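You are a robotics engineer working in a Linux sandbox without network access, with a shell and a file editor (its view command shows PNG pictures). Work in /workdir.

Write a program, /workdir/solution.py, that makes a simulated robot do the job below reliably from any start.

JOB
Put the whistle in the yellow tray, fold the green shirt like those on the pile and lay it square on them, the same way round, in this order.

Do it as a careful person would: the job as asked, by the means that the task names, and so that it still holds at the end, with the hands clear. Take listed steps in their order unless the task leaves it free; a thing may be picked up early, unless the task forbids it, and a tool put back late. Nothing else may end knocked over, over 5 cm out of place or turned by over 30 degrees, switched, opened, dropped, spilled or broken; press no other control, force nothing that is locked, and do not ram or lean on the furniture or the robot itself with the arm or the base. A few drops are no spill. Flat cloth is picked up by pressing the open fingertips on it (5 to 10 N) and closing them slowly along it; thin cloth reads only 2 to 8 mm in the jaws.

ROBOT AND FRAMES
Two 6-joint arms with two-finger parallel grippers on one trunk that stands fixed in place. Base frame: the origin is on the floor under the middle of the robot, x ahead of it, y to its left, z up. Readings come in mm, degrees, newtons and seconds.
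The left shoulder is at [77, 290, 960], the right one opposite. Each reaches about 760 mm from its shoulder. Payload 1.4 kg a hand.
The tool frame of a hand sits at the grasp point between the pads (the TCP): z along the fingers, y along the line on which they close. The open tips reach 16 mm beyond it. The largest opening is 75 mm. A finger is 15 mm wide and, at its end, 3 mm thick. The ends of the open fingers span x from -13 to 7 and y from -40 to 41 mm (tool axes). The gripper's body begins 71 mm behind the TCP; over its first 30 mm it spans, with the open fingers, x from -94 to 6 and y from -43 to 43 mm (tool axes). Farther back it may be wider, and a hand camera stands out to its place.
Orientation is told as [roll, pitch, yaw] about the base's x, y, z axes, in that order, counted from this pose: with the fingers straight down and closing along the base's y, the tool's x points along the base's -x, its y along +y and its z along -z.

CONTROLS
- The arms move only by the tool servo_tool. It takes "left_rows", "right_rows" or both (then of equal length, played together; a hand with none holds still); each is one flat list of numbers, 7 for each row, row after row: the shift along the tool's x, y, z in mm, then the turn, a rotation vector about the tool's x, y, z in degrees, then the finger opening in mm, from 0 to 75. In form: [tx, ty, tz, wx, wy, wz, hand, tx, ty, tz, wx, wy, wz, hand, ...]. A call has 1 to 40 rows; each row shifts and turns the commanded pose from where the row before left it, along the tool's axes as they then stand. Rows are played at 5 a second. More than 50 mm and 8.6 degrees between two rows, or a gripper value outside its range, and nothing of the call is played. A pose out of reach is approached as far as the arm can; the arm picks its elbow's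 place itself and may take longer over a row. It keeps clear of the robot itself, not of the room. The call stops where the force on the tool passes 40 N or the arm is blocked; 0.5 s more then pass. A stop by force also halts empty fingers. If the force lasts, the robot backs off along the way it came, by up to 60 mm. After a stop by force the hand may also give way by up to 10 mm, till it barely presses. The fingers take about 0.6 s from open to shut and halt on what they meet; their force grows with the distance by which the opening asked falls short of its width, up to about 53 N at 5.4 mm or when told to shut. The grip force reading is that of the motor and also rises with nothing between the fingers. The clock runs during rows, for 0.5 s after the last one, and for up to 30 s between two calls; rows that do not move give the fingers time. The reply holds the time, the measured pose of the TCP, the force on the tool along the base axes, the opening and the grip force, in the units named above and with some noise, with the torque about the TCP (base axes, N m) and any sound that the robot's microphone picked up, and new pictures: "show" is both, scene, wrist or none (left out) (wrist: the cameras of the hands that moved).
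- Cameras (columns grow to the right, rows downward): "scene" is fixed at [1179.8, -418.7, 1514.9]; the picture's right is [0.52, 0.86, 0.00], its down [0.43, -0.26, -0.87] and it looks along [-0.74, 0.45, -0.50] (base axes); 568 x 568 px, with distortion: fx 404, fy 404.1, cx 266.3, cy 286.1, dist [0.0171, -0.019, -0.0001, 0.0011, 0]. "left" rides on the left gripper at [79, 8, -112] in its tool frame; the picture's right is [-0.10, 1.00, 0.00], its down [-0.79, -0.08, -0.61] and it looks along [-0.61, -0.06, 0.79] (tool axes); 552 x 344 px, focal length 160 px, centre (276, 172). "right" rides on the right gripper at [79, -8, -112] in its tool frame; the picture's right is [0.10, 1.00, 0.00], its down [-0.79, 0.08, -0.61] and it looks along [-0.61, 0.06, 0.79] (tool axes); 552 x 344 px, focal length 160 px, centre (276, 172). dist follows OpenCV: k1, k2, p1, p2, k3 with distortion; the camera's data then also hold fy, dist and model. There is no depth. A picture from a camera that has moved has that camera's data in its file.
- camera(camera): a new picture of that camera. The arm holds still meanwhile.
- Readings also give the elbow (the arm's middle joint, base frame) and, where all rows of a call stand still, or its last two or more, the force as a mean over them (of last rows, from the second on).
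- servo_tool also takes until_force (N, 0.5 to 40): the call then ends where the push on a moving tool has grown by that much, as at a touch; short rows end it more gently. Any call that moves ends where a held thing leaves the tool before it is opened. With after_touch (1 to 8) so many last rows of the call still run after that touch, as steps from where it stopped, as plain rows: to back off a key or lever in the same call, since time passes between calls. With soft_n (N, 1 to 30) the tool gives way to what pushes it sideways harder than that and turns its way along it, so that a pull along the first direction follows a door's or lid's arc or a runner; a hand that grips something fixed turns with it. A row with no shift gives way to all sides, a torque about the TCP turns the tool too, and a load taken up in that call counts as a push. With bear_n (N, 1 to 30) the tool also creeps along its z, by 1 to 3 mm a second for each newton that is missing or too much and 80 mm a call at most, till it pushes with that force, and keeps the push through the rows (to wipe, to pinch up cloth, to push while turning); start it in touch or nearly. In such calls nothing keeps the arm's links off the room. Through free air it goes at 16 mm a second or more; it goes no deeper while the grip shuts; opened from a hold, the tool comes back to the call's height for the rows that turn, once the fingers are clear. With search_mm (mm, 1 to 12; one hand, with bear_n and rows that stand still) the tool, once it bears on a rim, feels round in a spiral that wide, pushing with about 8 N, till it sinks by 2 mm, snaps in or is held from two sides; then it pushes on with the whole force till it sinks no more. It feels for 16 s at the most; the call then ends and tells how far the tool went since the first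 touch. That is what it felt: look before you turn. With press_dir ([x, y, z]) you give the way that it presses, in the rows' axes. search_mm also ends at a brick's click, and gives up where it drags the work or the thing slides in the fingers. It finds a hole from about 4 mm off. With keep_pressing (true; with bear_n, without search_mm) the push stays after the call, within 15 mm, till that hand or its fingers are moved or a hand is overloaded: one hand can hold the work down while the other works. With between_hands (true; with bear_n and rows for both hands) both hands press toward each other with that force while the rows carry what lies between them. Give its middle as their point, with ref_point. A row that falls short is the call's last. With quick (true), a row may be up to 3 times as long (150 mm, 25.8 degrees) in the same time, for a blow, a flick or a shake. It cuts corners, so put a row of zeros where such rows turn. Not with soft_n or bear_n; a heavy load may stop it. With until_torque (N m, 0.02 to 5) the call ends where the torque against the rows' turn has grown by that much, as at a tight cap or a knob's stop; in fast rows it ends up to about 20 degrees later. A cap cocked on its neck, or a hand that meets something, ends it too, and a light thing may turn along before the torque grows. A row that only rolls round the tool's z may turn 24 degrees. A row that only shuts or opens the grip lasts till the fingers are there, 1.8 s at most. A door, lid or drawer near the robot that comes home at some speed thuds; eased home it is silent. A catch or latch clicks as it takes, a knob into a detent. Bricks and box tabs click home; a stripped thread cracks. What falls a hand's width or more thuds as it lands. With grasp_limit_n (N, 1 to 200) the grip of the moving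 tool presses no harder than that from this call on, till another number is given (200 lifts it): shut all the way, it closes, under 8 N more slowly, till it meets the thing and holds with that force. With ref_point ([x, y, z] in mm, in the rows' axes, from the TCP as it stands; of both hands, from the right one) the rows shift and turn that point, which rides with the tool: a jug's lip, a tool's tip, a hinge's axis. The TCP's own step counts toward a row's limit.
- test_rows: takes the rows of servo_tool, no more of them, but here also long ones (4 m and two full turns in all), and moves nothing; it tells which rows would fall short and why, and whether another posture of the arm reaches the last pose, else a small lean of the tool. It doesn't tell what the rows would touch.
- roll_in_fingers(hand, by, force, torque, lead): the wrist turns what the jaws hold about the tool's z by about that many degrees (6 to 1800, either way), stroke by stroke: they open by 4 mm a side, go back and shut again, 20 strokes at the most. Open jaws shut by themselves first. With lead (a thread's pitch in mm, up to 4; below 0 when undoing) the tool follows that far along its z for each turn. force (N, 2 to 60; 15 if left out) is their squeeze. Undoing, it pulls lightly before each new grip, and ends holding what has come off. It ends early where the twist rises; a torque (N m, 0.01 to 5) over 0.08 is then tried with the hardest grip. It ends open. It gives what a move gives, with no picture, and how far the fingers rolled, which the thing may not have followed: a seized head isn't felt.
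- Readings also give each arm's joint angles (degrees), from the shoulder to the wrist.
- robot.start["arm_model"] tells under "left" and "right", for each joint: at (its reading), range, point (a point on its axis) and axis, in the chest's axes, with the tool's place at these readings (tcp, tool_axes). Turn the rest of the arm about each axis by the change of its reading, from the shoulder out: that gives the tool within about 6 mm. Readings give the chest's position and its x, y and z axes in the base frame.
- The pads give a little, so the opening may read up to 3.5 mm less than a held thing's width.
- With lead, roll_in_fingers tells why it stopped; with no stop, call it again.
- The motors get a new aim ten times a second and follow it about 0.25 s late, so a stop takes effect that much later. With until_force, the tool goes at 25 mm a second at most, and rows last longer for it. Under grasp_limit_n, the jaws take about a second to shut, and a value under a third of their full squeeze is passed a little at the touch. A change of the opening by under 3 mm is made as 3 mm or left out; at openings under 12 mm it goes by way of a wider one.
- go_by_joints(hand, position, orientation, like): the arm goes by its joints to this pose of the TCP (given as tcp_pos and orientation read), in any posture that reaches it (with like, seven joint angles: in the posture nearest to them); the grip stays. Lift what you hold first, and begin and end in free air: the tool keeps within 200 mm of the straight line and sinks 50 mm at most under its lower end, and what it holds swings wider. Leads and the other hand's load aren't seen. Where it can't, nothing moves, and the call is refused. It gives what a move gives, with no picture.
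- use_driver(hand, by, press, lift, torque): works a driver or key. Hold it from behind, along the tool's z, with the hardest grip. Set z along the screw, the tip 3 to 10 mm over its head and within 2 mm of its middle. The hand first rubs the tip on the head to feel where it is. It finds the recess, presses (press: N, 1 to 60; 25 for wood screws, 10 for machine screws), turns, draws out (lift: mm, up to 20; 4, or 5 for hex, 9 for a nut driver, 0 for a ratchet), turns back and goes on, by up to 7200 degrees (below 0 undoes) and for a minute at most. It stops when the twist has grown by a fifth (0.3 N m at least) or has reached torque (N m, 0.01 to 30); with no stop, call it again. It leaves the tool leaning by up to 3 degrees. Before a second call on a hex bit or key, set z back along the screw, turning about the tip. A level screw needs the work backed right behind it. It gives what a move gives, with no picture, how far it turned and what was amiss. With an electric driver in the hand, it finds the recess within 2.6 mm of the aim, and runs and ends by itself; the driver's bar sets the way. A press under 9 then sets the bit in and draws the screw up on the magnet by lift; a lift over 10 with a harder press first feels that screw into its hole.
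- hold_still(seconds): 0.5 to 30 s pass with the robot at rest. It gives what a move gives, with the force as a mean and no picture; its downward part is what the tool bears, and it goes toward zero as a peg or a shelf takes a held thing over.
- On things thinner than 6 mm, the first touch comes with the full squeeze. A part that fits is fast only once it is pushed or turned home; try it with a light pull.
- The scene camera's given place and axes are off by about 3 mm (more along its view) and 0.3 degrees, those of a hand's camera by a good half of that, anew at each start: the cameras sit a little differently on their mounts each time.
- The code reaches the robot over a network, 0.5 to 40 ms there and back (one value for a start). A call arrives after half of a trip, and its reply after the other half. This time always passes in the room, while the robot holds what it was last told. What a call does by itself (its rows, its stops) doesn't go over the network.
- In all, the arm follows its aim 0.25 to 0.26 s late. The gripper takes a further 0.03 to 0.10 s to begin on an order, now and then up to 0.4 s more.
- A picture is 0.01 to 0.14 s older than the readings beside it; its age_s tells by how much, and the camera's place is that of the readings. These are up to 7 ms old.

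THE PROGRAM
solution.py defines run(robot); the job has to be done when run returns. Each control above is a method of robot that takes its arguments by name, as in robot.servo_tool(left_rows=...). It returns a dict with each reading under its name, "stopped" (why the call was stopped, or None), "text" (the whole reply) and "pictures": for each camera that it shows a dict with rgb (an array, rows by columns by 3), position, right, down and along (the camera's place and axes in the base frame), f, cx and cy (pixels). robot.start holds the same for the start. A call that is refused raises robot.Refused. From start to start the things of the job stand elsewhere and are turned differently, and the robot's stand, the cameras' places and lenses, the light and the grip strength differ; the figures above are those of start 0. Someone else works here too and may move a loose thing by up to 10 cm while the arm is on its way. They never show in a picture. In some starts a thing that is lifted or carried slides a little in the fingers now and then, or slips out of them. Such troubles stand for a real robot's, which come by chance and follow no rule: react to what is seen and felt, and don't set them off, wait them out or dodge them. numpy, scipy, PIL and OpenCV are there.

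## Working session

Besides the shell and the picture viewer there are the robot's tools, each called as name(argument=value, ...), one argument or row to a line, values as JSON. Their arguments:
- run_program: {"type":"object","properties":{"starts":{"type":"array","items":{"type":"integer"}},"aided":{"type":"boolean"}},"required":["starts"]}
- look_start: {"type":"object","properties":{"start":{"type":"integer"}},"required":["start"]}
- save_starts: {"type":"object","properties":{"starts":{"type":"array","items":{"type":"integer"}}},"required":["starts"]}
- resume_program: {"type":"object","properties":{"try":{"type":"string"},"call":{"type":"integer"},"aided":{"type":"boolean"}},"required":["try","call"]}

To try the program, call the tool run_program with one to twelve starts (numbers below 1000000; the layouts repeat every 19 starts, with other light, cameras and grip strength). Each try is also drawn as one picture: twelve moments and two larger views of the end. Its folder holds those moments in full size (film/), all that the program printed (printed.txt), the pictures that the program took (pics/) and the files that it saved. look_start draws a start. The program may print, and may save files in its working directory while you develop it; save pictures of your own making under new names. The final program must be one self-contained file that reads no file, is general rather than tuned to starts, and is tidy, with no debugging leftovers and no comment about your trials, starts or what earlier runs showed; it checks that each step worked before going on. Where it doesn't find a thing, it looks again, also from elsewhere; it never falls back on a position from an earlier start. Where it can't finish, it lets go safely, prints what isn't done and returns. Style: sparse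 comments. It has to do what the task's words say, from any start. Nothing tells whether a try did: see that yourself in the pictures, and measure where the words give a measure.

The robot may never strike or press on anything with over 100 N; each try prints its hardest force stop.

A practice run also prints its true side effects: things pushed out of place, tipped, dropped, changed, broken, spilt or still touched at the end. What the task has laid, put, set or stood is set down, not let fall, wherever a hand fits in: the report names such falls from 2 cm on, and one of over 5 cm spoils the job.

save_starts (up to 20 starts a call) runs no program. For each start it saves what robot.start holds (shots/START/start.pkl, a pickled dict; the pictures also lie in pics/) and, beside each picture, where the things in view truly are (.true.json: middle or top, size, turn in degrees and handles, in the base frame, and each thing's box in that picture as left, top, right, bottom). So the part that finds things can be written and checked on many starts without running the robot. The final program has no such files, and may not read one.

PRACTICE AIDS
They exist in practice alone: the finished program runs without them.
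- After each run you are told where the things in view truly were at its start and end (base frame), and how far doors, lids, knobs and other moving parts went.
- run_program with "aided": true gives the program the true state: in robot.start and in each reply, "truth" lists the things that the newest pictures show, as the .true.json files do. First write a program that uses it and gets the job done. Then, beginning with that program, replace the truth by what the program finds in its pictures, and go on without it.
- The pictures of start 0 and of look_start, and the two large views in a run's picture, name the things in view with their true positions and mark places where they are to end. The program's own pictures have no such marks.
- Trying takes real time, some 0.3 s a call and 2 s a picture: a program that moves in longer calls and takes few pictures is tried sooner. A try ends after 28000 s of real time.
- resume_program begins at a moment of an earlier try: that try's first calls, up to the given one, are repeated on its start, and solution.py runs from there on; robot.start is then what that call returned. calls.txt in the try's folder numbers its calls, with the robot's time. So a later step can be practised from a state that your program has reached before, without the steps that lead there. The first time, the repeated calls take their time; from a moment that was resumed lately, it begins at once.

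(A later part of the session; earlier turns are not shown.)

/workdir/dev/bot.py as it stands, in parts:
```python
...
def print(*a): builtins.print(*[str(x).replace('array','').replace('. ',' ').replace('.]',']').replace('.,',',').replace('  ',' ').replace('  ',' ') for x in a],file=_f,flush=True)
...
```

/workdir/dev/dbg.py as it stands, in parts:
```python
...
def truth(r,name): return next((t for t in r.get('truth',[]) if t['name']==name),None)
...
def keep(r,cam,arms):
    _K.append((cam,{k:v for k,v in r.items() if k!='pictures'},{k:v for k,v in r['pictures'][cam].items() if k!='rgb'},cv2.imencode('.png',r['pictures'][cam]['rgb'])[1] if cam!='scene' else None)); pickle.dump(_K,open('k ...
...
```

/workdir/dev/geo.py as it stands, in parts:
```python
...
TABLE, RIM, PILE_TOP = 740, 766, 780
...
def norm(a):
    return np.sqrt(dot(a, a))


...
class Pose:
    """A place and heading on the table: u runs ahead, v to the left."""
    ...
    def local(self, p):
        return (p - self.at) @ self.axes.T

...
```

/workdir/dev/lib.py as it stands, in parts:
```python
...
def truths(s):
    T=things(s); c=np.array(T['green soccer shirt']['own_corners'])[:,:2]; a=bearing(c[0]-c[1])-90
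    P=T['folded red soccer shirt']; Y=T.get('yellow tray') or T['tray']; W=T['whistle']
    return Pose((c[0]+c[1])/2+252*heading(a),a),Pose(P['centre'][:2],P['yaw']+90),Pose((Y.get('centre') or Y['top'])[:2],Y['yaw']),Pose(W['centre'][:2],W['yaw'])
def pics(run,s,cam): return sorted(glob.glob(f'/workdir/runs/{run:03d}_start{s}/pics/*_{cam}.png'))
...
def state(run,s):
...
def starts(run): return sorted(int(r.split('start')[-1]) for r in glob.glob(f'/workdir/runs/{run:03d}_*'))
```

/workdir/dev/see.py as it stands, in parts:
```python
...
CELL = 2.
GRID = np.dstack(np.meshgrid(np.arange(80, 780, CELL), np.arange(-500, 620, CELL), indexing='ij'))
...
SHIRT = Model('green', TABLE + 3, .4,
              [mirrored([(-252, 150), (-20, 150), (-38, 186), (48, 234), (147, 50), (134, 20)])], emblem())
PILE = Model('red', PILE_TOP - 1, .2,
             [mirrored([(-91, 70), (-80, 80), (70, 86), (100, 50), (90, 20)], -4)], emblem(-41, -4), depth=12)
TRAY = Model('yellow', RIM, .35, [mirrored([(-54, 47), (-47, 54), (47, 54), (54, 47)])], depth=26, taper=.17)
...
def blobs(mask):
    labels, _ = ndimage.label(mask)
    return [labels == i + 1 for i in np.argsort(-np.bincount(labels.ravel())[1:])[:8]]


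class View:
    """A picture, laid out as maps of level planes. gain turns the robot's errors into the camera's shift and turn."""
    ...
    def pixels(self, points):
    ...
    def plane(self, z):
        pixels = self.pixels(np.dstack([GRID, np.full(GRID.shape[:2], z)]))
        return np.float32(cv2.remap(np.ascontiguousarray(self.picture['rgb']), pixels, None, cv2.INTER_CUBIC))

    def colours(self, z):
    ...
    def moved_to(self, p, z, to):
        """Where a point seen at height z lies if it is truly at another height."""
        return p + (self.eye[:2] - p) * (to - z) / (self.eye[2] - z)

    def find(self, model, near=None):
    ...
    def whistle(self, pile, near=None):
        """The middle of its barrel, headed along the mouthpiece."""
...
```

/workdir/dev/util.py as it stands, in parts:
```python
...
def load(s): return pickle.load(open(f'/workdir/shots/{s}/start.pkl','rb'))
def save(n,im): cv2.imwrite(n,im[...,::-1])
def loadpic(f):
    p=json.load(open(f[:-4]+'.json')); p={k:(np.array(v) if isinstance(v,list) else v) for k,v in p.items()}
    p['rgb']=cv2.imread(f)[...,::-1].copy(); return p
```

View /workdir/runs/017_start58/film.png

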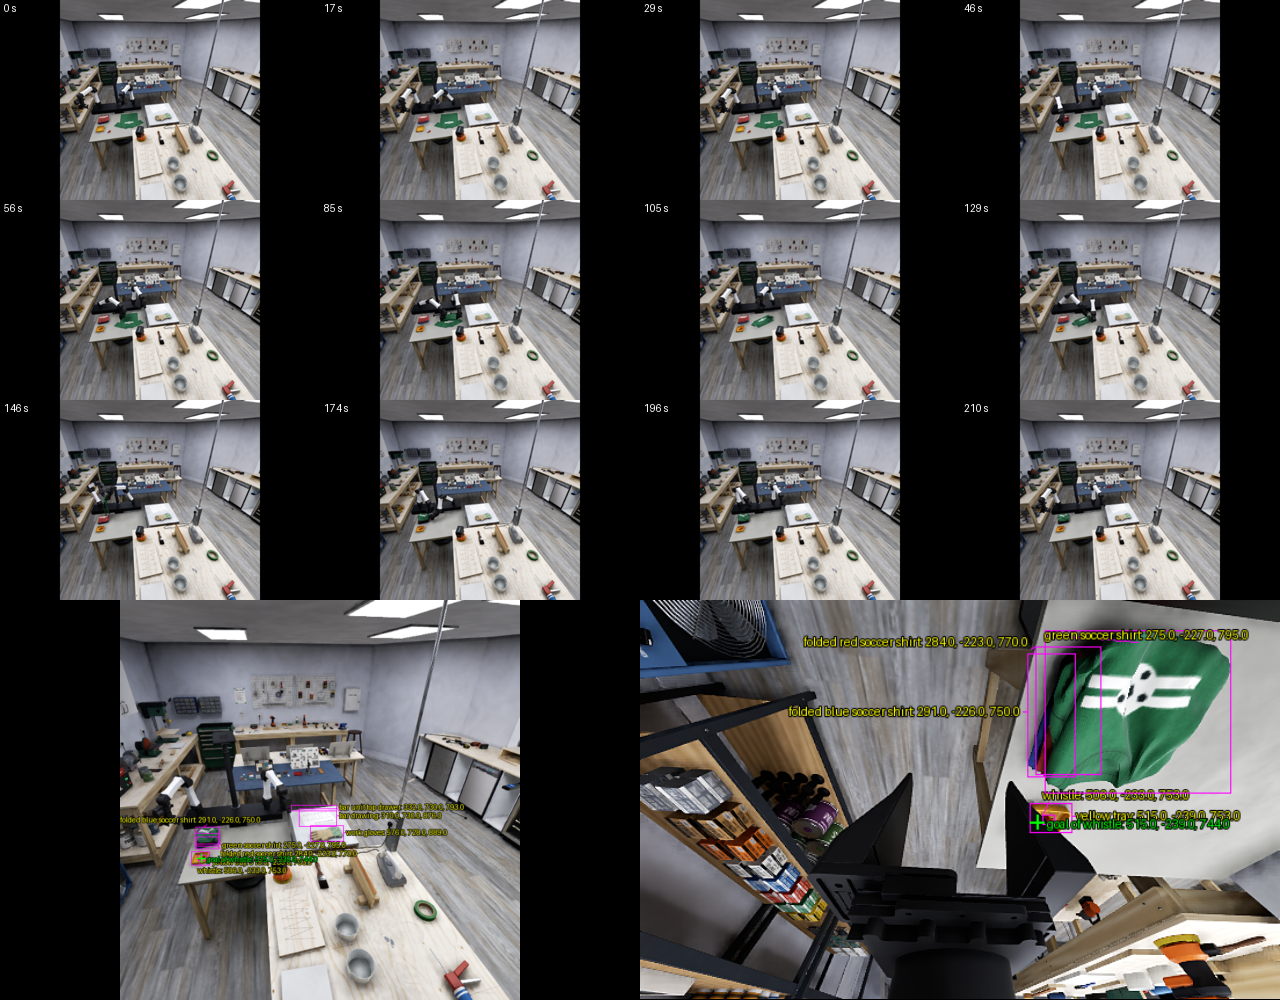

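```bash
cd /workdir/dev; cat > x1.py <<'E'
exec(open('lib.py').read())
e,P,V,T=state(17,64)
print([(i,v[0]) for i,v in enumerate(V)])
ims=[]
for i in (7,10):
    v=V[i][1](); print(V[i][0],v.whistle(P[1],np.array([485,-165])), v.eye)
    ims.append(v.picture['rgb'])
    m=v.colours(TABLE+14)
    sl=np.s_[150:260,120:220]
    im=np.hstack([v.plane(TABLE+14)[sl].clip(0,255)]+[np.dstack([m[k][sl]*255]*3) for k in ('pink','red','pale')])
    ims.append(cv2.resize(np.uint8(im),None,fx=2,fy=2)[:220,:552*2//2+248])
W=max(i.shape[1] for i in ims)
save('t.png',np.vstack([np.pad(i,((0,0),(0,W-i.shape[1]),(0,0))) for i in ims]))
E
python x1.py; cat util.py
```

```text
[(0, 'scene'), (1, 'right'), (2, 'right'), (3, 'left'), (4, 'left'), (5, 'scene'), (6, 'scene'), (7, 'right'), (8, 'right'), (9, 'scene'), (10, 'right'), (11, 'scene'), (12, 'right'), (13, 'scene'), (14, 'scene'), (15, 'left'), (16, 'right'), (17, 'left'), (18, 'scene'), (19, 'scene'), (20, 'scene'), (21, 'scene'), (22, 'scene'), (23, 'scene'), (24, 'right'), (25, 'scene')]
right (495 -165 -89d f0.79) [ 497. -281.  889.]
right (495 -166 -90d f0.79) [ 493. -284.  889.]
import numpy as np, cv2, pickle, json
def project(p, X):
    X=np.asarray(X,float)-np.asarray(p['position'])
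    z=X@np.asarray(p['along']); zz=np.maximum(z,1e-3)
    x=X@np.asarray(p['right'])/zz; y=X@np.asarray(p['down'])/zz
    if 'dist' in p:
        k1,k2,p1,p2,k3=p['dist']; r=np.minimum(x*x+y*y,4); k=1+k1*r+k2*r*r+k3*r**3
        x,y=x*k+2*p1*x*y+p2*(r+2*x*x), y*k+p1*(r+2*y*y)+2*p2*x*y
    u=p['f']*x+p['cx']; v=p.get('fy',p['f'])*y+p['cy']
    return np.stack([np.where(z>1,u,-1e4),np.where(z>1,v,-1e4)],-1)
def top(p,z=742,x0=80,x1=780,y0=-450,y1=650,s=1.0):
    xs=np.arange(x1,x0,-s); ys=np.arange(y1,y0,-s)
    X=np.stack(np.broadcast_arrays(xs[:,None],ys[None,:],z),-1)
    uv=project(p,X).astype(np.float32)
    return cv2.remap(p['rgb'],uv[...,0],uv[...,1],cv2.INTER_CUBIC)
def load(s): return pickle.load(open(f'/workdir/shots/{s}/start.pkl','rb'))
def save(n,im): cv2.imwrite(n,im[...,::-1])
def loadpic(f):
    p=json.load(open(f[:-4]+'.json')); p={k:(np.array(v) if isinstance(v,list) else v) for k,v in p.items()}
    p['rgb']=cv2.imread(f)[...,::-1].copy(); return p
```

View /workdir/dev/t.png

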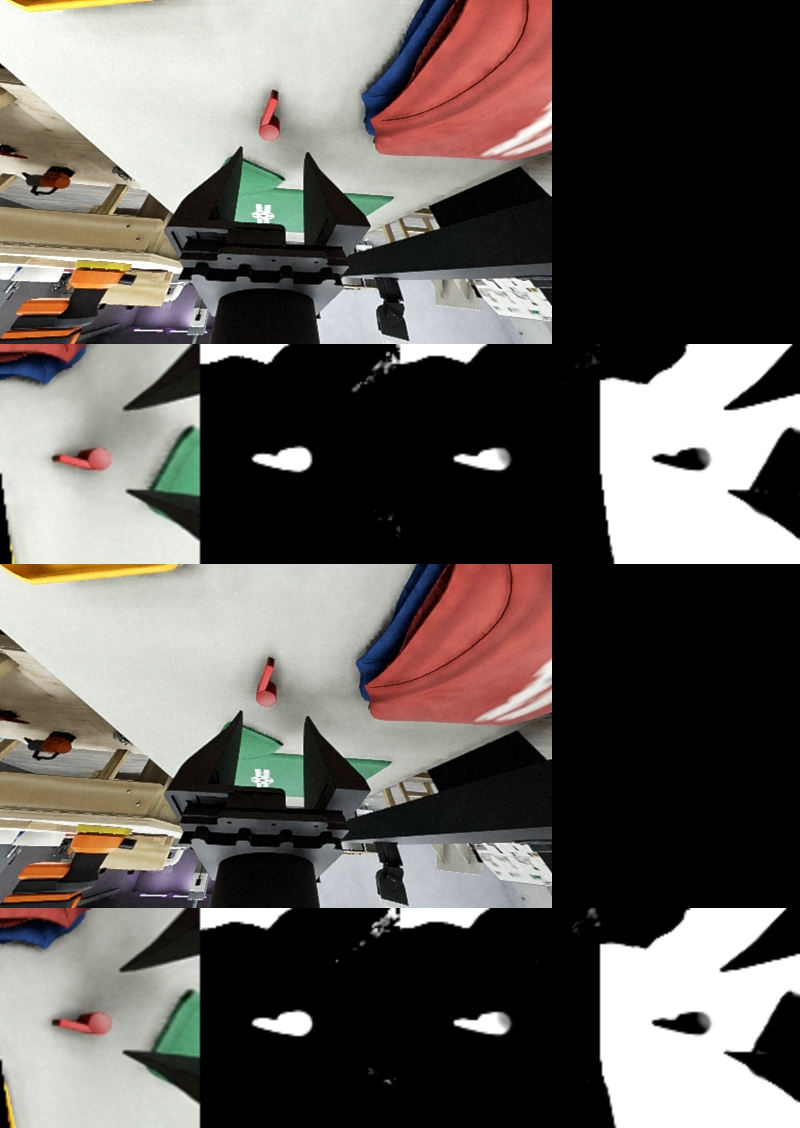

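```bash
cd /workdir/dev; cat > x2.py <<'E'
exec(open('lib.py').read())
import sys
def stats(v,pile,near):
    z=TABLE+14; maps=v.colours(z); out=[]
    ground = np.minimum(1, maps['pale'] + maps['yellow'] + maps['green'])
    free = GRID[..., 0] > 170
    for level in (PILE_TOP, PILE_TOP - 16):
        free &= (abs(pile.local(v.moved_to(GRID, z, level))) > [104, 96]).any(-1)
    for blob in blobs(ndimage.binary_closing(maps['pink'] > .5, iterations=2) & free):
        cells, depth = GRID[blob], ndimage.distance_transform_edt(blob)
        middle, area = cells.mean(0), len(cells) * CELL ** 2
        if norm(middle-near)>60: continue
        around = ndimage.binary_dilation(blob, iterations=7) & ~blob
        out.append((int(area),round(float(depth.max()*CELL),1),round(float(maps['red'][blob].mean()),2),round(float(ground[around].mean()),2)))
    return out
for run in (16,17):
  for s in starts(run):
    e,P,V,T=state(run,s); w=truths(s)[3]
    print(run,s,[stats(V[i][1](),P[1],w.at) for i in (6,7)], stats(V[9][1](),P[1],P[2].at))
E
python x2.py
```

```text
16 28 [[(1252, 14.4, 0.57, 1.0)], [(1128, 13.4, 0.86, 0.99)]] [(904, 12.0, 0.99, 0.98)]
16 33 [[(1648, 13.4, 0.71, 1.0)], [(1008, 12.6, 0.88, 0.98)]] [(820, 11.7, 0.99, 0.98)]
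16 41 [[(1976, 17.9, 0.86, 1.0)], [(1116, 12.8, 0.89, 0.99)]] [(792, 11.7, 0.99, 0.98)]
16 46 [[(1276, 14.1, 0.82, 1.0)], [(1096, 13.4, 0.87, 0.99)]] [(792, 11.7, 0.96, 0.99)]
16 48 [[(1316, 15.2, 0.82, 0.99)], [(1496, 14.0, 0.87, 1.0)]] [(916, 12.2, 1.0, 0.97)]
16 50 [[(1916, 18.9, 0.71, 1.0)], [(1284, 12.2, 0.89, 0.94)]] [(816, 10.8, 0.99, 0.98)]
16 51 [[(1080, 13.4, 0.75, 1.0)], [(1188, 12.8, 0.88, 0.97)]] [(852, 11.7, 1.0, 0.96)]
16 53 [[(1360, 13.4, 0.84, 1.0)], [(1120, 12.0, 0.82, 0.97)]] [(752, 11.3, 0.98, 0.98)]
16 54 [[(1764, 16.0, 0.71, 1.0)], [(1144, 12.6, 0.89, 0.97)]] [(864, 11.3, 1.0, 0.97)]
16 55 [[(1756, 15.6, 0.76, 1.0)], [(1152, 13.4, 0.89, 0.99)]] [(856, 12.0, 0.99, 0.97)]
16 56 [[(1140, 14.0, 0.79, 1.0)], [(1400, 12.0, 0.9, 0.99)]] [(788, 11.7, 0.97, 0.98)]
17 33 [[(1616, 13.4, 0.72, 1.0)], [(1016, 13.4, 0.87, 0.99)]] [(820, 10.8, 0.99, 0.98)]
17 53 [[(1360, 13.4, 0.84, 1.0)], [(1076, 12.0, 0.83, 0.97)]] [(756, 11.7, 0.99, 0.98)]
17 55 [[(1748, 15.6, 0.76, 1.0)], [(1136, 12.8, 0.88, 0.99)]] [(852, 12.0, 0.99, 0.97)]
17 56 [[(1148, 14.0, 0.79, 1.0)], [(1392, 12.6, 0.89, 0.99)]] [(812, 11.7, 0.98, 0.98)]
17 57 [[(1488, 16.1, 0.81, 1.0)], [(1356, 13.4, 0.81, 1.0)]] []
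17 58 [[(1872, 17.9, 0.75, 1.0)], [(1312, 12.8, 0.89, 1.0)]] [(940, 13.4, 1.0, 0.95)]
17 59 [[(1352, 13.4, 0.85, 1.0)], [(1016, 12.6, 0.83, 1.0)]] [(788, 11.3, 0.99, 0.97)]
17 61 [[(1992, 18.4, 0.87, 1.0)], [(1004, 12.6, 0.89, 1.0)]] [(808, 12.0, 0.92, 0.99)]
17 62 [[(1768, 18.4, 0.73, 1.0)], [(1516, 16.5, 0.89, 0.97)]] [(884, 12.6, 0.95, 0.97)]
17 63 [[(1596, 17.1, 0.83, 1.0)], [(1104, 12.8, 0.86, 0.94)]] [(756, 10.8, 0.99, 0.98)]
17 64 [[(1288, 15.6, 0.76, 1.0)], [(968, 12.2, 0.79, 1.0)]] []
17 68 [[(1668, 17.0, 0.85, 1.0)], [(1220, 12.6, 0.89, 1.0)]] [(824, 12.0, 1.0, 0.97)]
```

```bash
cd /workdir/dev; cat > x2.py <<'E'
exec(open('lib.py').read())
def rank(v,pile,near):
    z=TABLE+14; maps=v.colours(z); out=[]
    free = GRID[..., 0] > 170
    for level in (PILE_TOP, PILE_TOP - 16):
        free &= (abs(pile.local(v.moved_to(GRID, z, level))) > [104, 96]).any(-1)
    for i,blob in enumerate(blobs(ndimage.binary_closing(maps['pink'] > .5, iterations=2) & free)):
        cells=GRID[blob]
        out.append((len(cells)*4,'*' if norm(cells.mean(0)-near)<40 else ''))
    return ' '.join(f'{a}{b}' for a,b in out)
for run in (17,):
  for s in starts(run):
    e,P,V,T=state(run,s); w=truths(s)[3]
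    print(run,s,[rank(V[i][1](),P[1],w.at) for i in (6,7)])
E
python x2.py; cat /workdir/runs/017_start57/log.txt | head -20 | cut -c1-200
```

```text
17 33 ['20468 1616* 192 112 84 56 56 40', '2860 1016* 180 172 72 56 44 44']
17 53 ['1360* 4', '1076* 32 4 4 4 4']
17 55 ['9232 1748* 204 176 76 32 28 16', '1136* 972 888 336 272 144 100 68']
17 56 ['1148*', '4428 1392* 1116 468 220 96 80']
17 57 ['6488 1488* 316 148 140 120 120 96', '1356* 16 8 8 8 8 4 4']
17 58 ['4780 1872* 128 48 32 28 20 20', '2984 1652 1376 1312* 440 232 92 28']
17 59 ['1352* 48 48 40 40 28 24 24', '15412 7184 2360 1740 1232 1016* 944 864']
17 61 ['1992* 24 8 4 4 4', '17096 2012 1004* 468 144 112 100 48']
17 62 ['6580 1768* 32 12 8 4', '1516* 116 72 52 16 12 12 12']
17 63 ['1596* 444 40 28 24 16 16 12', '11300 3788 1104* 476 312 196 188 144']
17 64 ['1288* 4', '7040 1936 1844 1324 1276 1244 1056 968*']
17 68 ['1668* 160 116 108 92 64 52 44', '5376 5072 1220* 916 864 392 116 108']
t2 MISSING ['pile']
t26 MISSING ['pile']
t30 calib [2 2 -3 12 -4 -14 91 1 32 5 10 -1 12 -3 5 83 -27 59 11 38 30 -0 1 -2] 204 138 180 138 186 198
t30 map (463 233 -4d f0.62) (300 -148 6d f0.53) (574 -224 3d f0.90)
t30 map-truth [1 -0] [-1 -1]
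t38 whistle (582 -120 -145d f0.80)
t38 grasp 9.6 right [12 -16 35] [10 -17 30] False
t42 seen (581 -120 -150d f0.82)
t46 grasped [578 -123 745] 21.2
t49 again yellow (574 -224 4d f0.91) (574 -226 2d f0.77)
t51 placed [580 -220 751] 21.2
t58 in tray? (574 -224 3d f0.90) (570 -224 4d f0.79) [([24, 7]), ([-12, -4])]
t62 again green (462 234 -4d f0.63) (462 236 -4d f0.68)
t62 again red None (300 -144 4d f0.55)
t72 pinch right [-1 0 -0] [13 -1 85] w 2.9
t88 pinch left [-4 -2 0] [-1 1 86] w 4.7
t99 release 4.3 2.9
t114 half (346 118 30d f0.66) [-48 -52 -54 -56 -57] [137 141 133 133 126]
t133 pinch right [2 0 3] [11 -8 55] w 7.6
t145 pinch left [-10 -12 6] [-16 21 35] w 4.7
```

```bash
cd /workdir/dev; cat > x3.py <<'E'
exec(open('lib.py').read())
ims=[]
PILE.least_fit=0
for s in (57,):
  fs=pics(17,s,'scene')
  for f in fs[:4]:
    v=View(loadpic(f)); print(f,v.find(PILE),v.find(SHIRT),v.find(TRAY))
    ims.append(cv2.resize(v.picture['rgb'][240:420,40:340],None,fx=2,fy=2,interpolation=cv2.INTER_CUBIC))
save('t.png',np.vstack([np.hstack(ims[:2]),np.hstack(ims[2:])]))
E
python x3.py
```

```text
/workdir/runs/017_start57/pics/000_scene.png (296 -142 9d f0.21) (458 228 -4d f0.68) (572 -230 4d f0.90)
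/workdir/runs/017_start57/pics/002_scene.png (498 184 -4d f0.15) (458 228 -4d f0.62) (572 -230 4d f0.90)
/workdir/runs/017_start57/pics/005_scene.png (298 -150 4d f0.53) (458 230 -4d f0.54) (572 -230 4d f0.90)
/workdir/runs/017_start57/pics/018_scene.png (498 184 -4d f0.15) (458 228 -4d f0.62) (572 -230 4d f0.90)
```

View /workdir/dev/t.png

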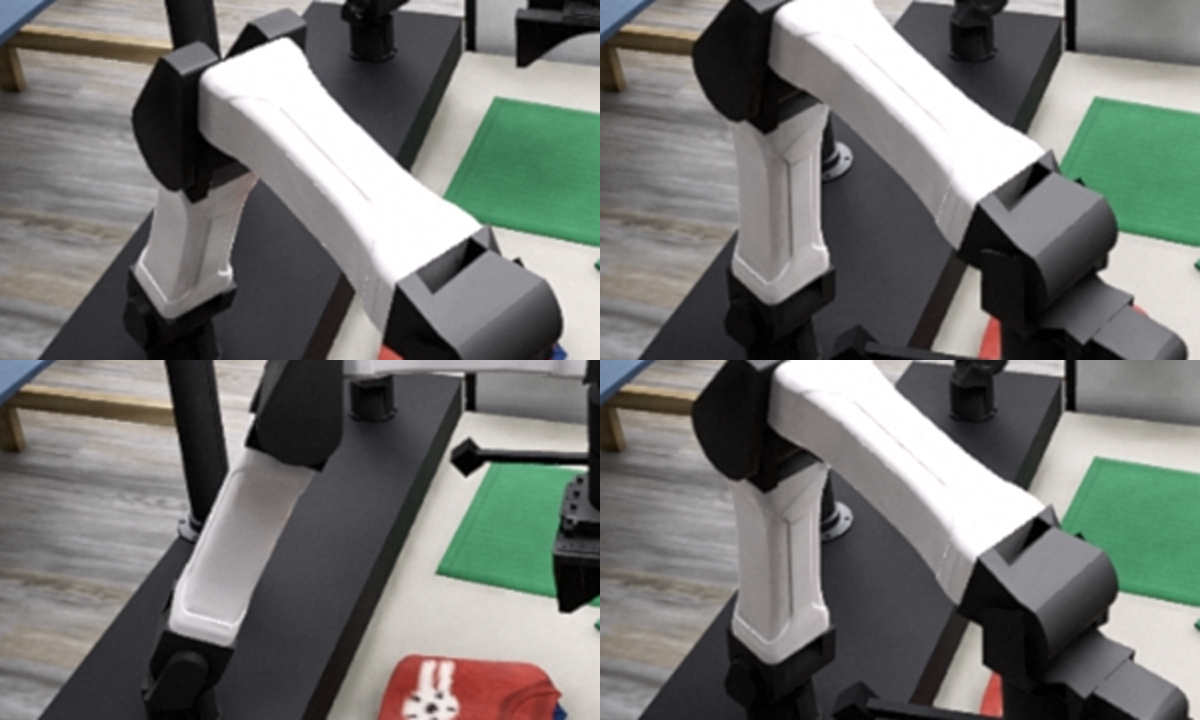

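```bash
cd /workdir/dev; cat > x4.py <<'E'
exec(open('lib.py').read())
seen=set()
for d in sorted(glob.glob('/workdir/runs/01[3-7]_*')):
    s=int(d.split('start')[-1])
    if s in seen: continue
    seen.add(s); p=loadpic(d+'/pics/000_scene.png'); print(s,p['position'],int(p['f']),p['rgb'].shape[:2],end=' | ')
print()
for s in starts(17):
    e,P,V,T=state(17,s); v=V[-2][1]()
    g=ndimage.binary_fill_holes(ndimage.binary_closing(ndimage.binary_opening(v.colours(PILE_TOP+18)['green']>.5,iterations=2),iterations=6))&(norm(GRID-P[1].at)<200)
    pts=np.float32(P[1].local(GRID[g])); (c,wh,a)=cv2.minAreaRect(pts)
    print(s,'fill %.2f'%(len(pts)*4/(wh[0]+2)/(wh[1]+2)),np.array(wh),'%.0f'%((a+45)%90-45),np.array(c))
E
python x4.py; python - <<'E'
import json
print(json.dumps(json.load(open('/workdir/runs/017_start58/pics/000_scene.true.json')) if 0 else json.load(open('/workdir/shots/1/pics/000_scene.true.json')))[:3000])
import pickle
K=pickle.load(open('/workdir/runs/017_start58/keep.pkl','rb'))
print([t for t in K[-1][1]['truth'] if 'shirt' in t['name']])
E
```

```text
20 [1687. -120. 2113.] 393 (568, 568) | 22 [1330. -206. 1561.] 325 (568, 568) | 23 [1783.  545. 1977.] 274 (568, 568) | 25 [1828.  -85. 1790.] 441 (568, 568) | 26 [1740. -434. 1570.] 428 (568, 568) | 28 [1524.  618. 2330.] 274 (568, 568) | 30 [1602. -210. 2112.] 435 (568, 568) | 31 [1240. -739. 1832.] 576 (568, 568) | 32 [ 996. -611. 1347.] 482 (568, 568) | 33 [2618. -632. 1840.] 574 (568, 568) | 34 [1467. -198. 1408.] 315 (568, 568) | 36 [ 1311. -1125.  2017.] 697 (568, 568) | 38 [1693. -299. 1815.] 404 (568, 568) | 39 [1700.  385. 1812.] 274 (568, 568) | 40 [2511. -541. 2225.] 577 (568, 568) | 41 [1167. -849. 1427.] 788 (568, 568) | 43 [2114.  324. 1760.] 328 (568, 568) | 44 [1215. -761. 1660.] 652 (568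, 568) | 45 [1324. -347. 1602.] 342 (568, 568) | 46 [1538. -506. 1842.] 480 (568, 568) | 48 [1436. -895. 2043.] 709 (568, 568) | 50 [2155. -339. 1960.] 466 (568, 568) | 51 [1028. -778. 2126.] 483 (568, 568) | 53 [ 974. -617. 1515.] 495 (568, 568) | 54 [1691.  316. 1727.] 274 (568, 568) | 55 [1862. -123. 1681.] 371 (568, 568) | 56 [1183. -394. 1648.] 382 (568, 568) | 57 [ 455. -880. 1570.] 497 (568, 568) | 58 [1998.  316. 2030.] 330 (568, 568) | 59 [ 767. -670. 1537.] 479 (568, 568) | 61 [1344. -829. 1475.] 553 (568, 568) | 62 [1511.  -67. 1519.] 290 (568, 568) | 63 [1487. -424. 1924.] 528 (568, 568) | 64 [1157. -304. 2057.] 384 (568, 568) | 68 [1597. -977. 1631.] 797 (568, 568) | 
33 fill 0.86 [194. 198.] -1 [-9. -7.]
53 fill 0.82 [196. 202.] -3 [ 8. -9.]
55 fill 0.85 [186. 201.] -3 [-3.  3.]
56 fill 0.83 [196. 206.] -5 [ 3. -5.]
57 fill 0.70 [177. 208.] -1 [ 9. 12.]
58 fill 0.82 [204. 189.] 2 [-8. -1.]
59 fill 0.83 [199. 190.] 0 [  7. -15.]
61 fill 0.83 [196. 196.] -7 [-2. -2.]
62 fill 0.84 [185. 196.] -6 [-3. -2.]
63 fill 0.85 [199. 191.] 3 [-2.  3.]
64 fill 0.88 [190. 196.] -3 [ 3. -3.]
68 fill 0.84 [204. 186.] 2 [-6.  6.]
{"time_s": 0.0, "things": [{"name": "whistle", "centre": [591.0, -101.0, 749.0], "size": [55.0, 23.0, 18.0], "yaw": -58.0, "tilt": 0, "foot_top_z": [740.0, 758.0], "box": [165, 380, 176, 391]}, {"name": "tray", "top": [515.0, -239.0, 744.0], "size": [104.0, 104.0], "yaw": -91.0}, {"name": "green soccer shirt", "centre": [387.0, 200.0, 742.0], "corners": [[494.0, 427.0, 743.0], [186.0, 356.0, 742.0], [178.0, 55.0, 742.0], [482.0, -33.0, 743.0]], "top_z": 749.0, "own_corners": [[186.0, 356.0, 742.0], [178.0, 55.0, 742.0], [482.0, -33.0, 743.0], [494.0, 427.0, 743.0]], "lies_open": 1.0, "neck": [567.0, 195.0, 742.0], "box": [181, 316, 289, 370]}, {"name":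 "folded red soccer shirt", "centre": [284.0, -223.0, 770.0], "size": [180.0, 199.0, 20.0], "yaw": -83.0, "tilt": 0, "foot_top_z": [760.0, 781.0], "box": [108, 331, 154, 360]}, {"name": "folded blue soccer shirt", "centre": [291.0, -226.0, 750.0], "size": [180.0, 199.0, 20.0], "yaw": -86.0, "tilt": 0, "foot_top_z": [737.0, 762.0], "box": [108, 345, 153, 365]}, {"name": "yellow tray", "centre": [515.0, -239.0, 753.0], "size": [110.0, 110.0, 26.0], "yaw": -91.0, "tilt": 0, "foot_top_z": [740.0, 766.0], "box": [114, 367, 146, 393]}]}
[{'name': 'green soccer shirt', 'centre': [275.0, -227.0, 795.0], 'corners': [[356.0, -119.0, 780.0], [202.0, -142.0, 785.0], [213.0, -319.0, 781.0], [378.0, -284.0, 796.0]], 'top_z': 823.0, 'own_corners': [[369.0, -144.0, 778.0], [358.0, -226.0, 782.0], [308.0, -229.0, 782.0], [286.0, -229.0, 787.0]], 'lies_open': 0.28, 'neck': [365.0, -218.0, 793.0]}, {'name': 'folded red soccer shirt', 'centre': [284.0, -223.0, 770.0], 'size': [180.0, 199.0, 20.0], 'yaw': -83.0, 'tilt': 0, 'foot_top_z': [760.0, 781.0]}, {'name': 'folded blue soccer shirt', 'centre': [291.0, -226.0, 750.0], 'size': [180.0, 199.0, 20.0], 'yaw': -86.0, 'tilt': 0, 'foot_top_z': [737.0, 762.0]}]
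```

```bash
cd /workdir/dev; cat > x4.py <<'E'
exec(open('lib.py').read())
import sys
def mask(v,P,col,z):
    us=np.arange(140,-140,-1.); uv=np.dstack(np.meshgrid(us,us,indexing='ij')); X=np.dstack([P.at+uv@P.axes,np.full(uv.shape[:2],z)])
    im=np.float32(cv2.remap(np.ascontiguousarray(v.picture['rgb']),v.pixels(X),None,cv2.INTER_CUBIC))/v.white
    r,g,b=np.moveaxis(im,-1,0)
    m=((g-r)/(g+r+.06)>.15)&((g-b)/(g+b+.06)>.04) if col=='green' else ((r-g)/(r+g+.06)>.18)&(r-g>2*(g-b))
    m=ndimage.binary_fill_holes(ndimage.binary_closing(ndimage.binary_opening(m,iterations=2),iterations=9))
    l,n=ndimage.label(m); m=l==l[140,140]
    return m,uv
def metrics(m,uv):
    pts=np.float32(uv[m]); (c,wh,a)=cv2.minAreaRect(pts); a=(a+45)%90-45
    q=Pose(c,a).local(pts); out=[]
    for ax,sg in ((0,-1),(0,1),(1,-1),(1,1)):
        e=np.array([(sg*q[abs(q[:,1-ax]-t)<1.5,ax]).max() for t in range(-70,71,5)]); out.append((sg*q[:,ax]).max()-np.median(e))
    hull=cv2.contourArea(cv2.convexHull(pts))
    return len(pts)/(wh[0]+1)/(wh[1]+1),hull/wh[0]/wh[1],a,np.ptp(pts,axis=0),np.array(out)
if __name__=='__main__':
  run=int(sys.argv[1]); acc=[]
  for s in starts(run):
    e,P,V,T=state(run,s); R_=[v for v in V if v[0]=='right']
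    m,uv=mask(R_[-1][1](),P[1],'green',798); acc.append(m)
    print(s,'fill %.2f hull %.2f a %.0f'%metrics(m,uv)[:3],*metrics(m,uv)[3:],end='   pile ')
    mp,uv=mask(R_[0][1](),P[1],'red',775); print('fill %.2f hull %.2f a %.0f'%metrics(mp,uv)[:3],*metrics(mp,uv)[3:])
  a=np.uint8(255*np.mean(acc,0)); im=cv2.resize(np.dstack([a]*3),None,fx=2,fy=2)
  cv2.drawContours(im,[c*2 for c in cv2.findContours(np.uint8(mp),cv2.RETR_EXTERNAL,cv2.CHAIN_APPROX_NONE)[0]],-1,(255,0,0))
  cv2.rectangle(im,(100,81),(460,479),(0,0,255)); save('t.png',im)
E
python x4.py 17
```

```text
33 fill 0.85 hull 0.89 a -2 [201. 197.] [10.  8.  5.  3.]   pile fill 0.91 hull 0.93 a 1 [189. 169.] [2. 5. 2. 2.]
53 fill 0.82 hull 0.87 a -3 [204. 197.] [ 5. 13.  9.  3.]   pile fill 0.90 hull 0.93 a 1 [190. 170.] [3. 5. 2. 3.]
55 fill 0.85 hull 0.88 a -3 [202. 188.] [10.  6.  6.  2.]   pile fill 0.91 hull 0.94 a 0 [189. 170.] [2. 5. 1. 2.]
56 fill 0.82 hull 0.87 a -5 [209. 199.] [ 2. 13. 14.  4.]   pile fill 0.91 hull 0.94 a 0 [189. 169.] [3. 5. 1. 3.]
57 fill 0.85 hull 0.90 a -1 [209. 178.] [ 2. 19.  3.  1.]   pile Traceback (most recent call last):
  File "/workdir/dev/x4.py", line 24, in <module>
    mp,uv=mask(R_[0][1](),P[1],'red',775); print('fill %.2f hull %.2f a %.0f'%metrics(mp,uv)[:3],*metrics(mp,uv)[3:])
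                                                                              ~~~~~~~^^^^^^^
  File "/workdir/dev/x4.py", line 15, in metrics
    e=np.array([(sg*q[abs(q[:,1-ax]-t)<1.5,ax]).max() for t in range(-70,71,5)]); out.append((sg*q[:,ax]).max()-np.median(e))
                ~~~~~~~~~~~~~~~~~~~~~~~~~~~~~~~~~~~^^
    return umr_maximum(a, axis, None, out, keepdims, initial, where)
ValueError: zero-size array to reduction operation maximum which has no identity
```

View /workdir/dev/t.png

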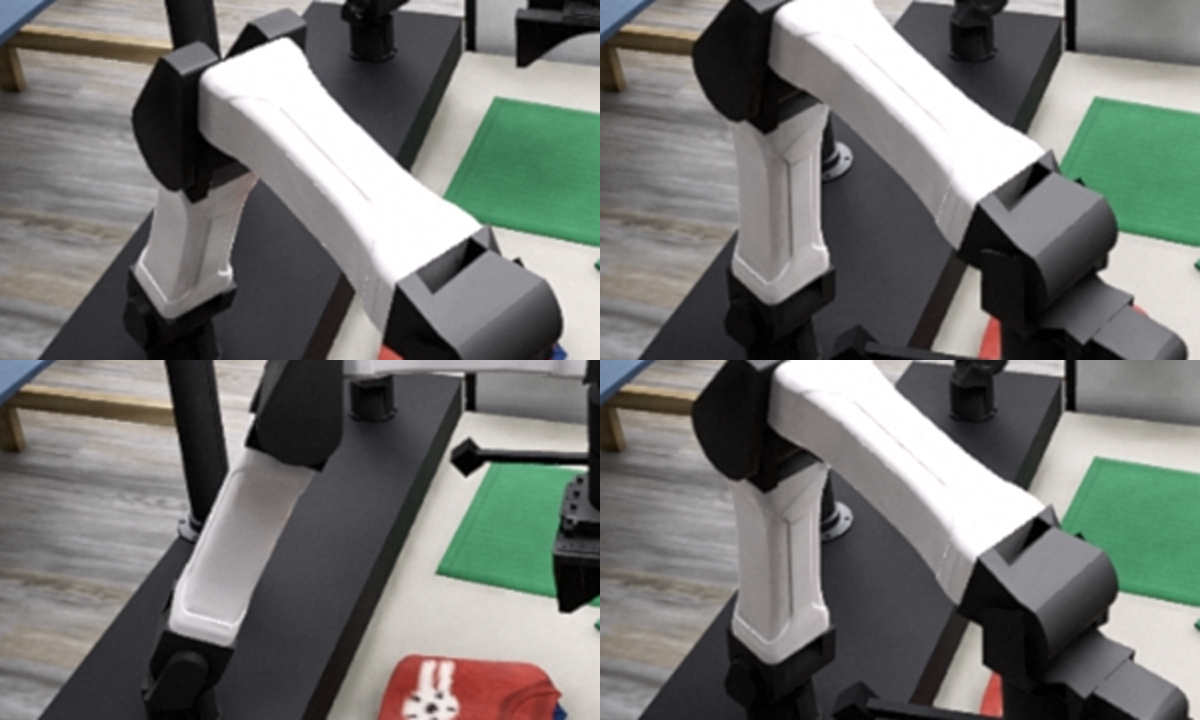

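```bash
cd /workdir/dev; sed -i "s/mp,uv=mask(R_\[0\]\[1\](),P\[1\],'red',775); print.*/print()/; s/^  a=np.uint8/  mp,uv=mask(state(17,33)[2][1][1](),state(17,33)[1][1],'red',775)\n  a=np.uint8/; s/,end='   pile ')/,end='')/" x4.py; python x4.py 17
```

```text
33 fill 0.85 hull 0.89 a -2 [201. 197.] [10.  8.  5.  3.]
53 fill 0.82 hull 0.87 a -3 [204. 197.] [ 5. 13.  9.  3.]
55 fill 0.85 hull 0.88 a -3 [202. 188.] [10.  6.  6.  2.]
56 fill 0.82 hull 0.87 a -5 [209. 199.] [ 2. 13. 14.  4.]
57 fill 0.85 hull 0.90 a -1 [209. 178.] [ 2. 19.  3.  1.]
58 fill 0.82 hull 0.87 a 0 [205. 189.] [11.  8.  6.  5.]
59 fill 0.84 hull 0.88 a 0 [201. 190.] [ 7. 12.  8.  3.]
61 fill 0.84 hull 0.89 a -6 [199. 197.] [ 3. 12. 11.  4.]
62 fill 0.84 hull 0.88 a -6 [199. 193.] [ 3. 13.  5.  2.]
63 fill 0.86 hull 0.91 a 0 [200. 190.] [ 3. 11.  5.  2.]
64 fill 0.87 hull 0.91 a -3 [198. 195.] [ 3. 11.  3.  2.]
68 fill 0.85 hull 0.88 a 0 [201. 190.] [11.  7.  2.  4.]
```

View /workdir/dev/t.png

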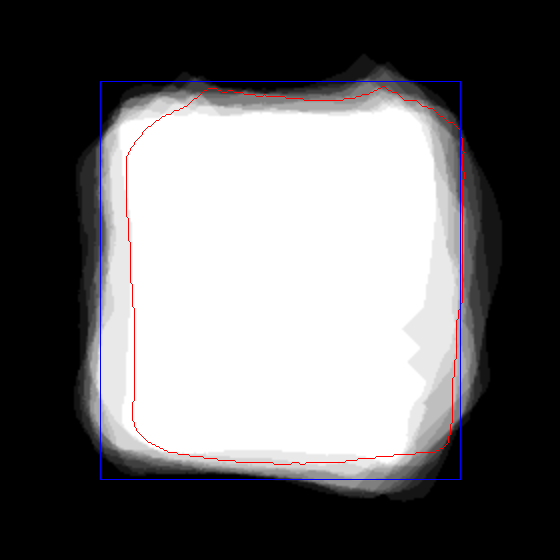

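```bash
cd /workdir/dev; cat > x5.py <<'E'
import sys; run=int(sys.argv[1]); __name__='x'
exec(open('x4.py').read())
ims=[]
for s in starts(run):
    e,P,V,T=state(run,s); R_=[v for v in V if v[0]=='right']; v=R_[-1][1]()
    t=truth(V[-1][2][1],'green soccer shirt') or truth(R_[-1][2][1],'green soccer shirt'); Pt=truths(s)[1]
    im=cv2.resize(v.picture['rgb'],None,fx=2,fy=2,interpolation=cv2.INTER_CUBIC).copy()
    for c in t['corners']+[t['neck']]: cv2.circle(im,tuple(np.int32(v.pixels(np.array(c))*2+.5)),3,(255,0,255),-1)
    for c in t['own_corners']: cv2.circle(im,tuple(np.int32(v.pixels(np.array(c))*2+.5)),2,(255,255,0),-1)
    for z,col in ((781,(0,0,255)),):
        cv2.polylines(im,[np.int32([v.pixels(Pt(a*99.5,b*90,z))*2+.5 for a,b in ((1,1),(1,-1),(-1,-1),(-1,1))])],True,col)
    c=np.int32(v.pixels(Pt(0,0,790))*2); ims.append(np.pad(im,((200,200),(200,200),(0,0)))[c[1]+200-150:c[1]+200+150,c[0]+200-150:c[0]+200+150])
    print(s,[int(c[2]) for c in t['corners']],t['centre'][2],t['top_z'],*Pt.local(np.array(t['own_corners'])[:,:2]))
while len(ims)%4: ims.append(ims[0]*0)
save('t.png',np.vstack([np.hstack(ims[i:i+4]) for i in range(0,len(ims),4)]))
E
python x5.py 17
```

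```text
Traceback (most recent call last):
  File "/workdir/dev/x5.py", line 4, in <module>
    for s in starts(run):
             ~~~~~~^^^^^
  File "<string>", line 26, in starts
TypeError: unsupported format string passed to function.__format__
```

View /workdir/dev/t.png

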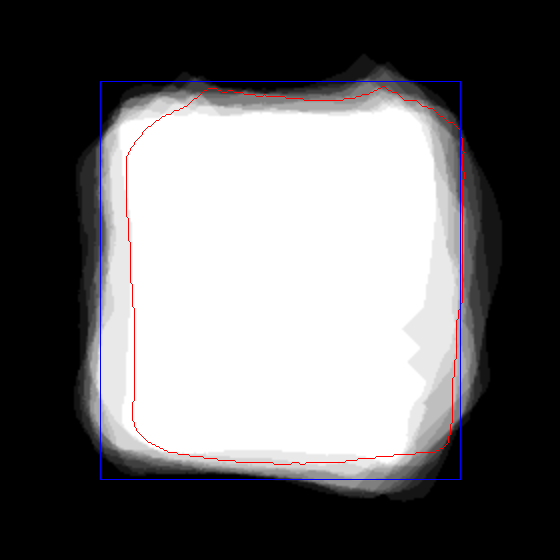

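```bash
cd /workdir/dev; sed -i "s/import sys; run=int(sys.argv\[1\]); __name__='x'/import sys; RUN=int(sys.argv[1]); __name__='x'/; s/starts(run)/starts(RUN)/; s/state(run,s)/state(RUN,s)/" x5.py; rm t.png; python x5.py 17
```

```text
33 [788, 803, 810, 781] 794.0 817.0 [72. 70.] [ 71. -13.] [17. -1.] [-10.  -9.]
53 [804, 783, 798, 791] 793.0 816.0 [90. 42.] [ 76. -26.] [ 43. -15.] [  1. -20.]
55 [793, 796, 793, 783] 795.0 817.0 [88. 53.] [71. -4.] [28. 20.] [-18. -10.]
56 [791, 790, 791, 788] 794.0 818.0 [86. 49.] [60.  0.] [ 44. -10.] [-20.  -7.]
57 [798, 798, 799, 803] 795.0 816.0 [85. 57.] [ 81. -17.] [44. 10.] [-8. -2.]
58 [780, 785, 781, 796] 795.0 823.0 [94. 68.] [ 73. -12.] [23. -9.] [ 1. -6.]
59 [796, 807, 797, 786] 794.0 817.0 [88. 20.] [ 78. -28.] [41. -6.] [ -3. -30.]
61 [781, 803, 799, 790] 794.0 820.0 [91. 52.] [65. -2.] [18. 15.] [-26.  -1.]
62 [788, 813, 782, 784] 794.0 819.0 [83. 40.] [75. -9.] [42. 15.] [-26. -12.]
63 [788, 789, 783, 799] 792.0 813.0 [82. 42.] [ 83. -34.] [ 44. -12.] [-12. -19.]
64 [785, 796, 783, 800] 794.0 818.0 [90. 61.] [61. -3.] [19. 12.] [-23. -12.]
68 [794, 783, 782, 782] 795.0 818.0 [74. 57.] [66.  7.] [20. 24.] [25.  3.]
```

View /workdir/dev/t.png

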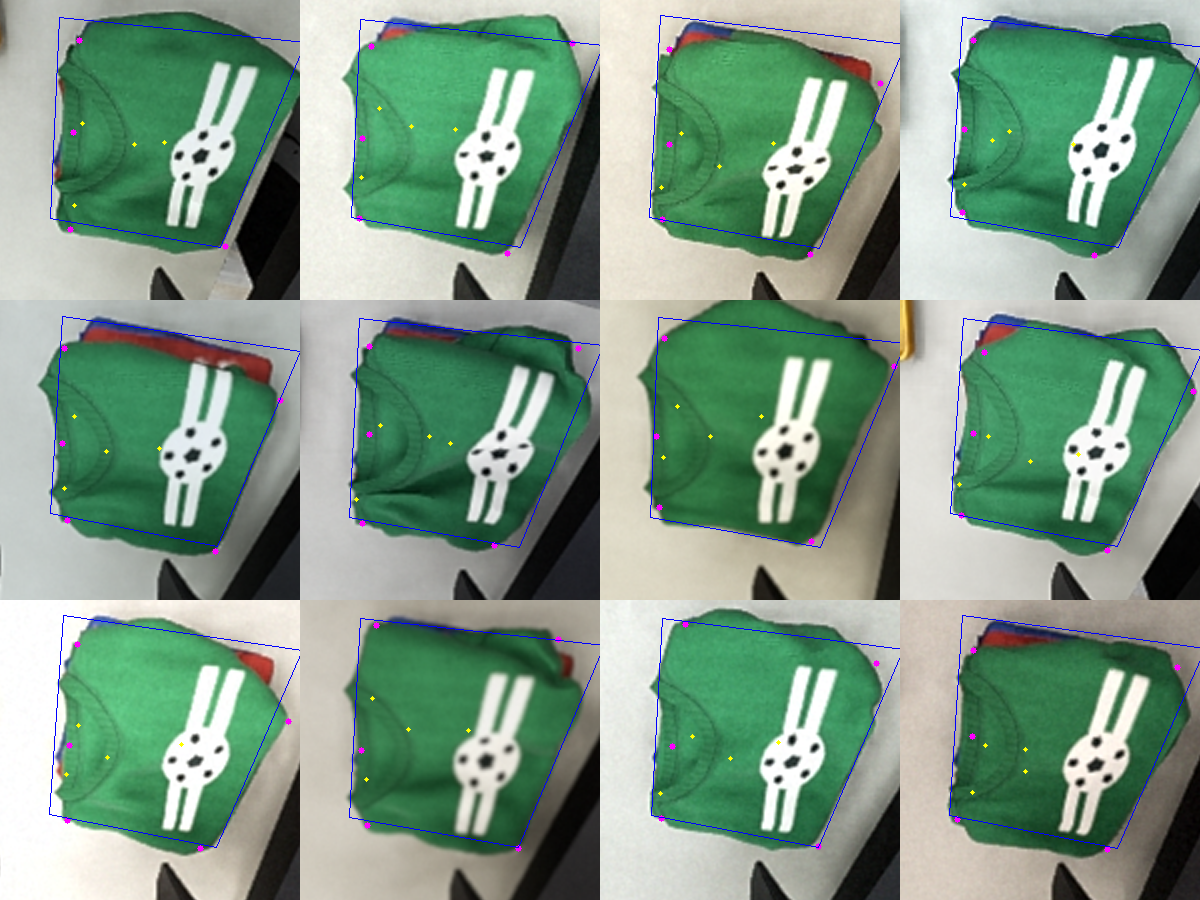

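```bash
cd /workdir/dev; python - <<'E'
import cv2,numpy as np,glob
rows=[]
for s in (57,59,53):
    ims=[cv2.imread(f) for f in sorted(glob.glob(f'/workdir/runs/017_start{s}/lay*.png'))]
    ims+= [ims[0]*0]*(4-len(ims)); rows.append(np.hstack(ims))
cv2.imwrite('t.png',np.vstack(rows))
E
grep -E "edges|lay " ../runs/017_start57/log.txt
```

```text
t165 edges [-90 -102 -101] [97 101 95] [-80 -89 -82 -77 -71 -73]
t165 lay 0 [-8 2] [8 17] 4.3 6.8
t181 edges [-90 -98 -102] [93 99 91] [-96 -93 -85 -87 -83 -79]
t181 lay 1 [-21 -20] [-3 7] 4.3 4.7
t197 edges [-98 -98 -96] [99 99 97] [-120 -117 -111 -111 -105 -100]
t197 lay 2 [-19 -28] [-27 -15] 4.3 4.7
t212 edges [-84 -96 -100] [99 104 99] [-76 -77 -71 -75 -77 -79]
t212 lay 3 [16 -5] [14 13] 4.3 4.7
```

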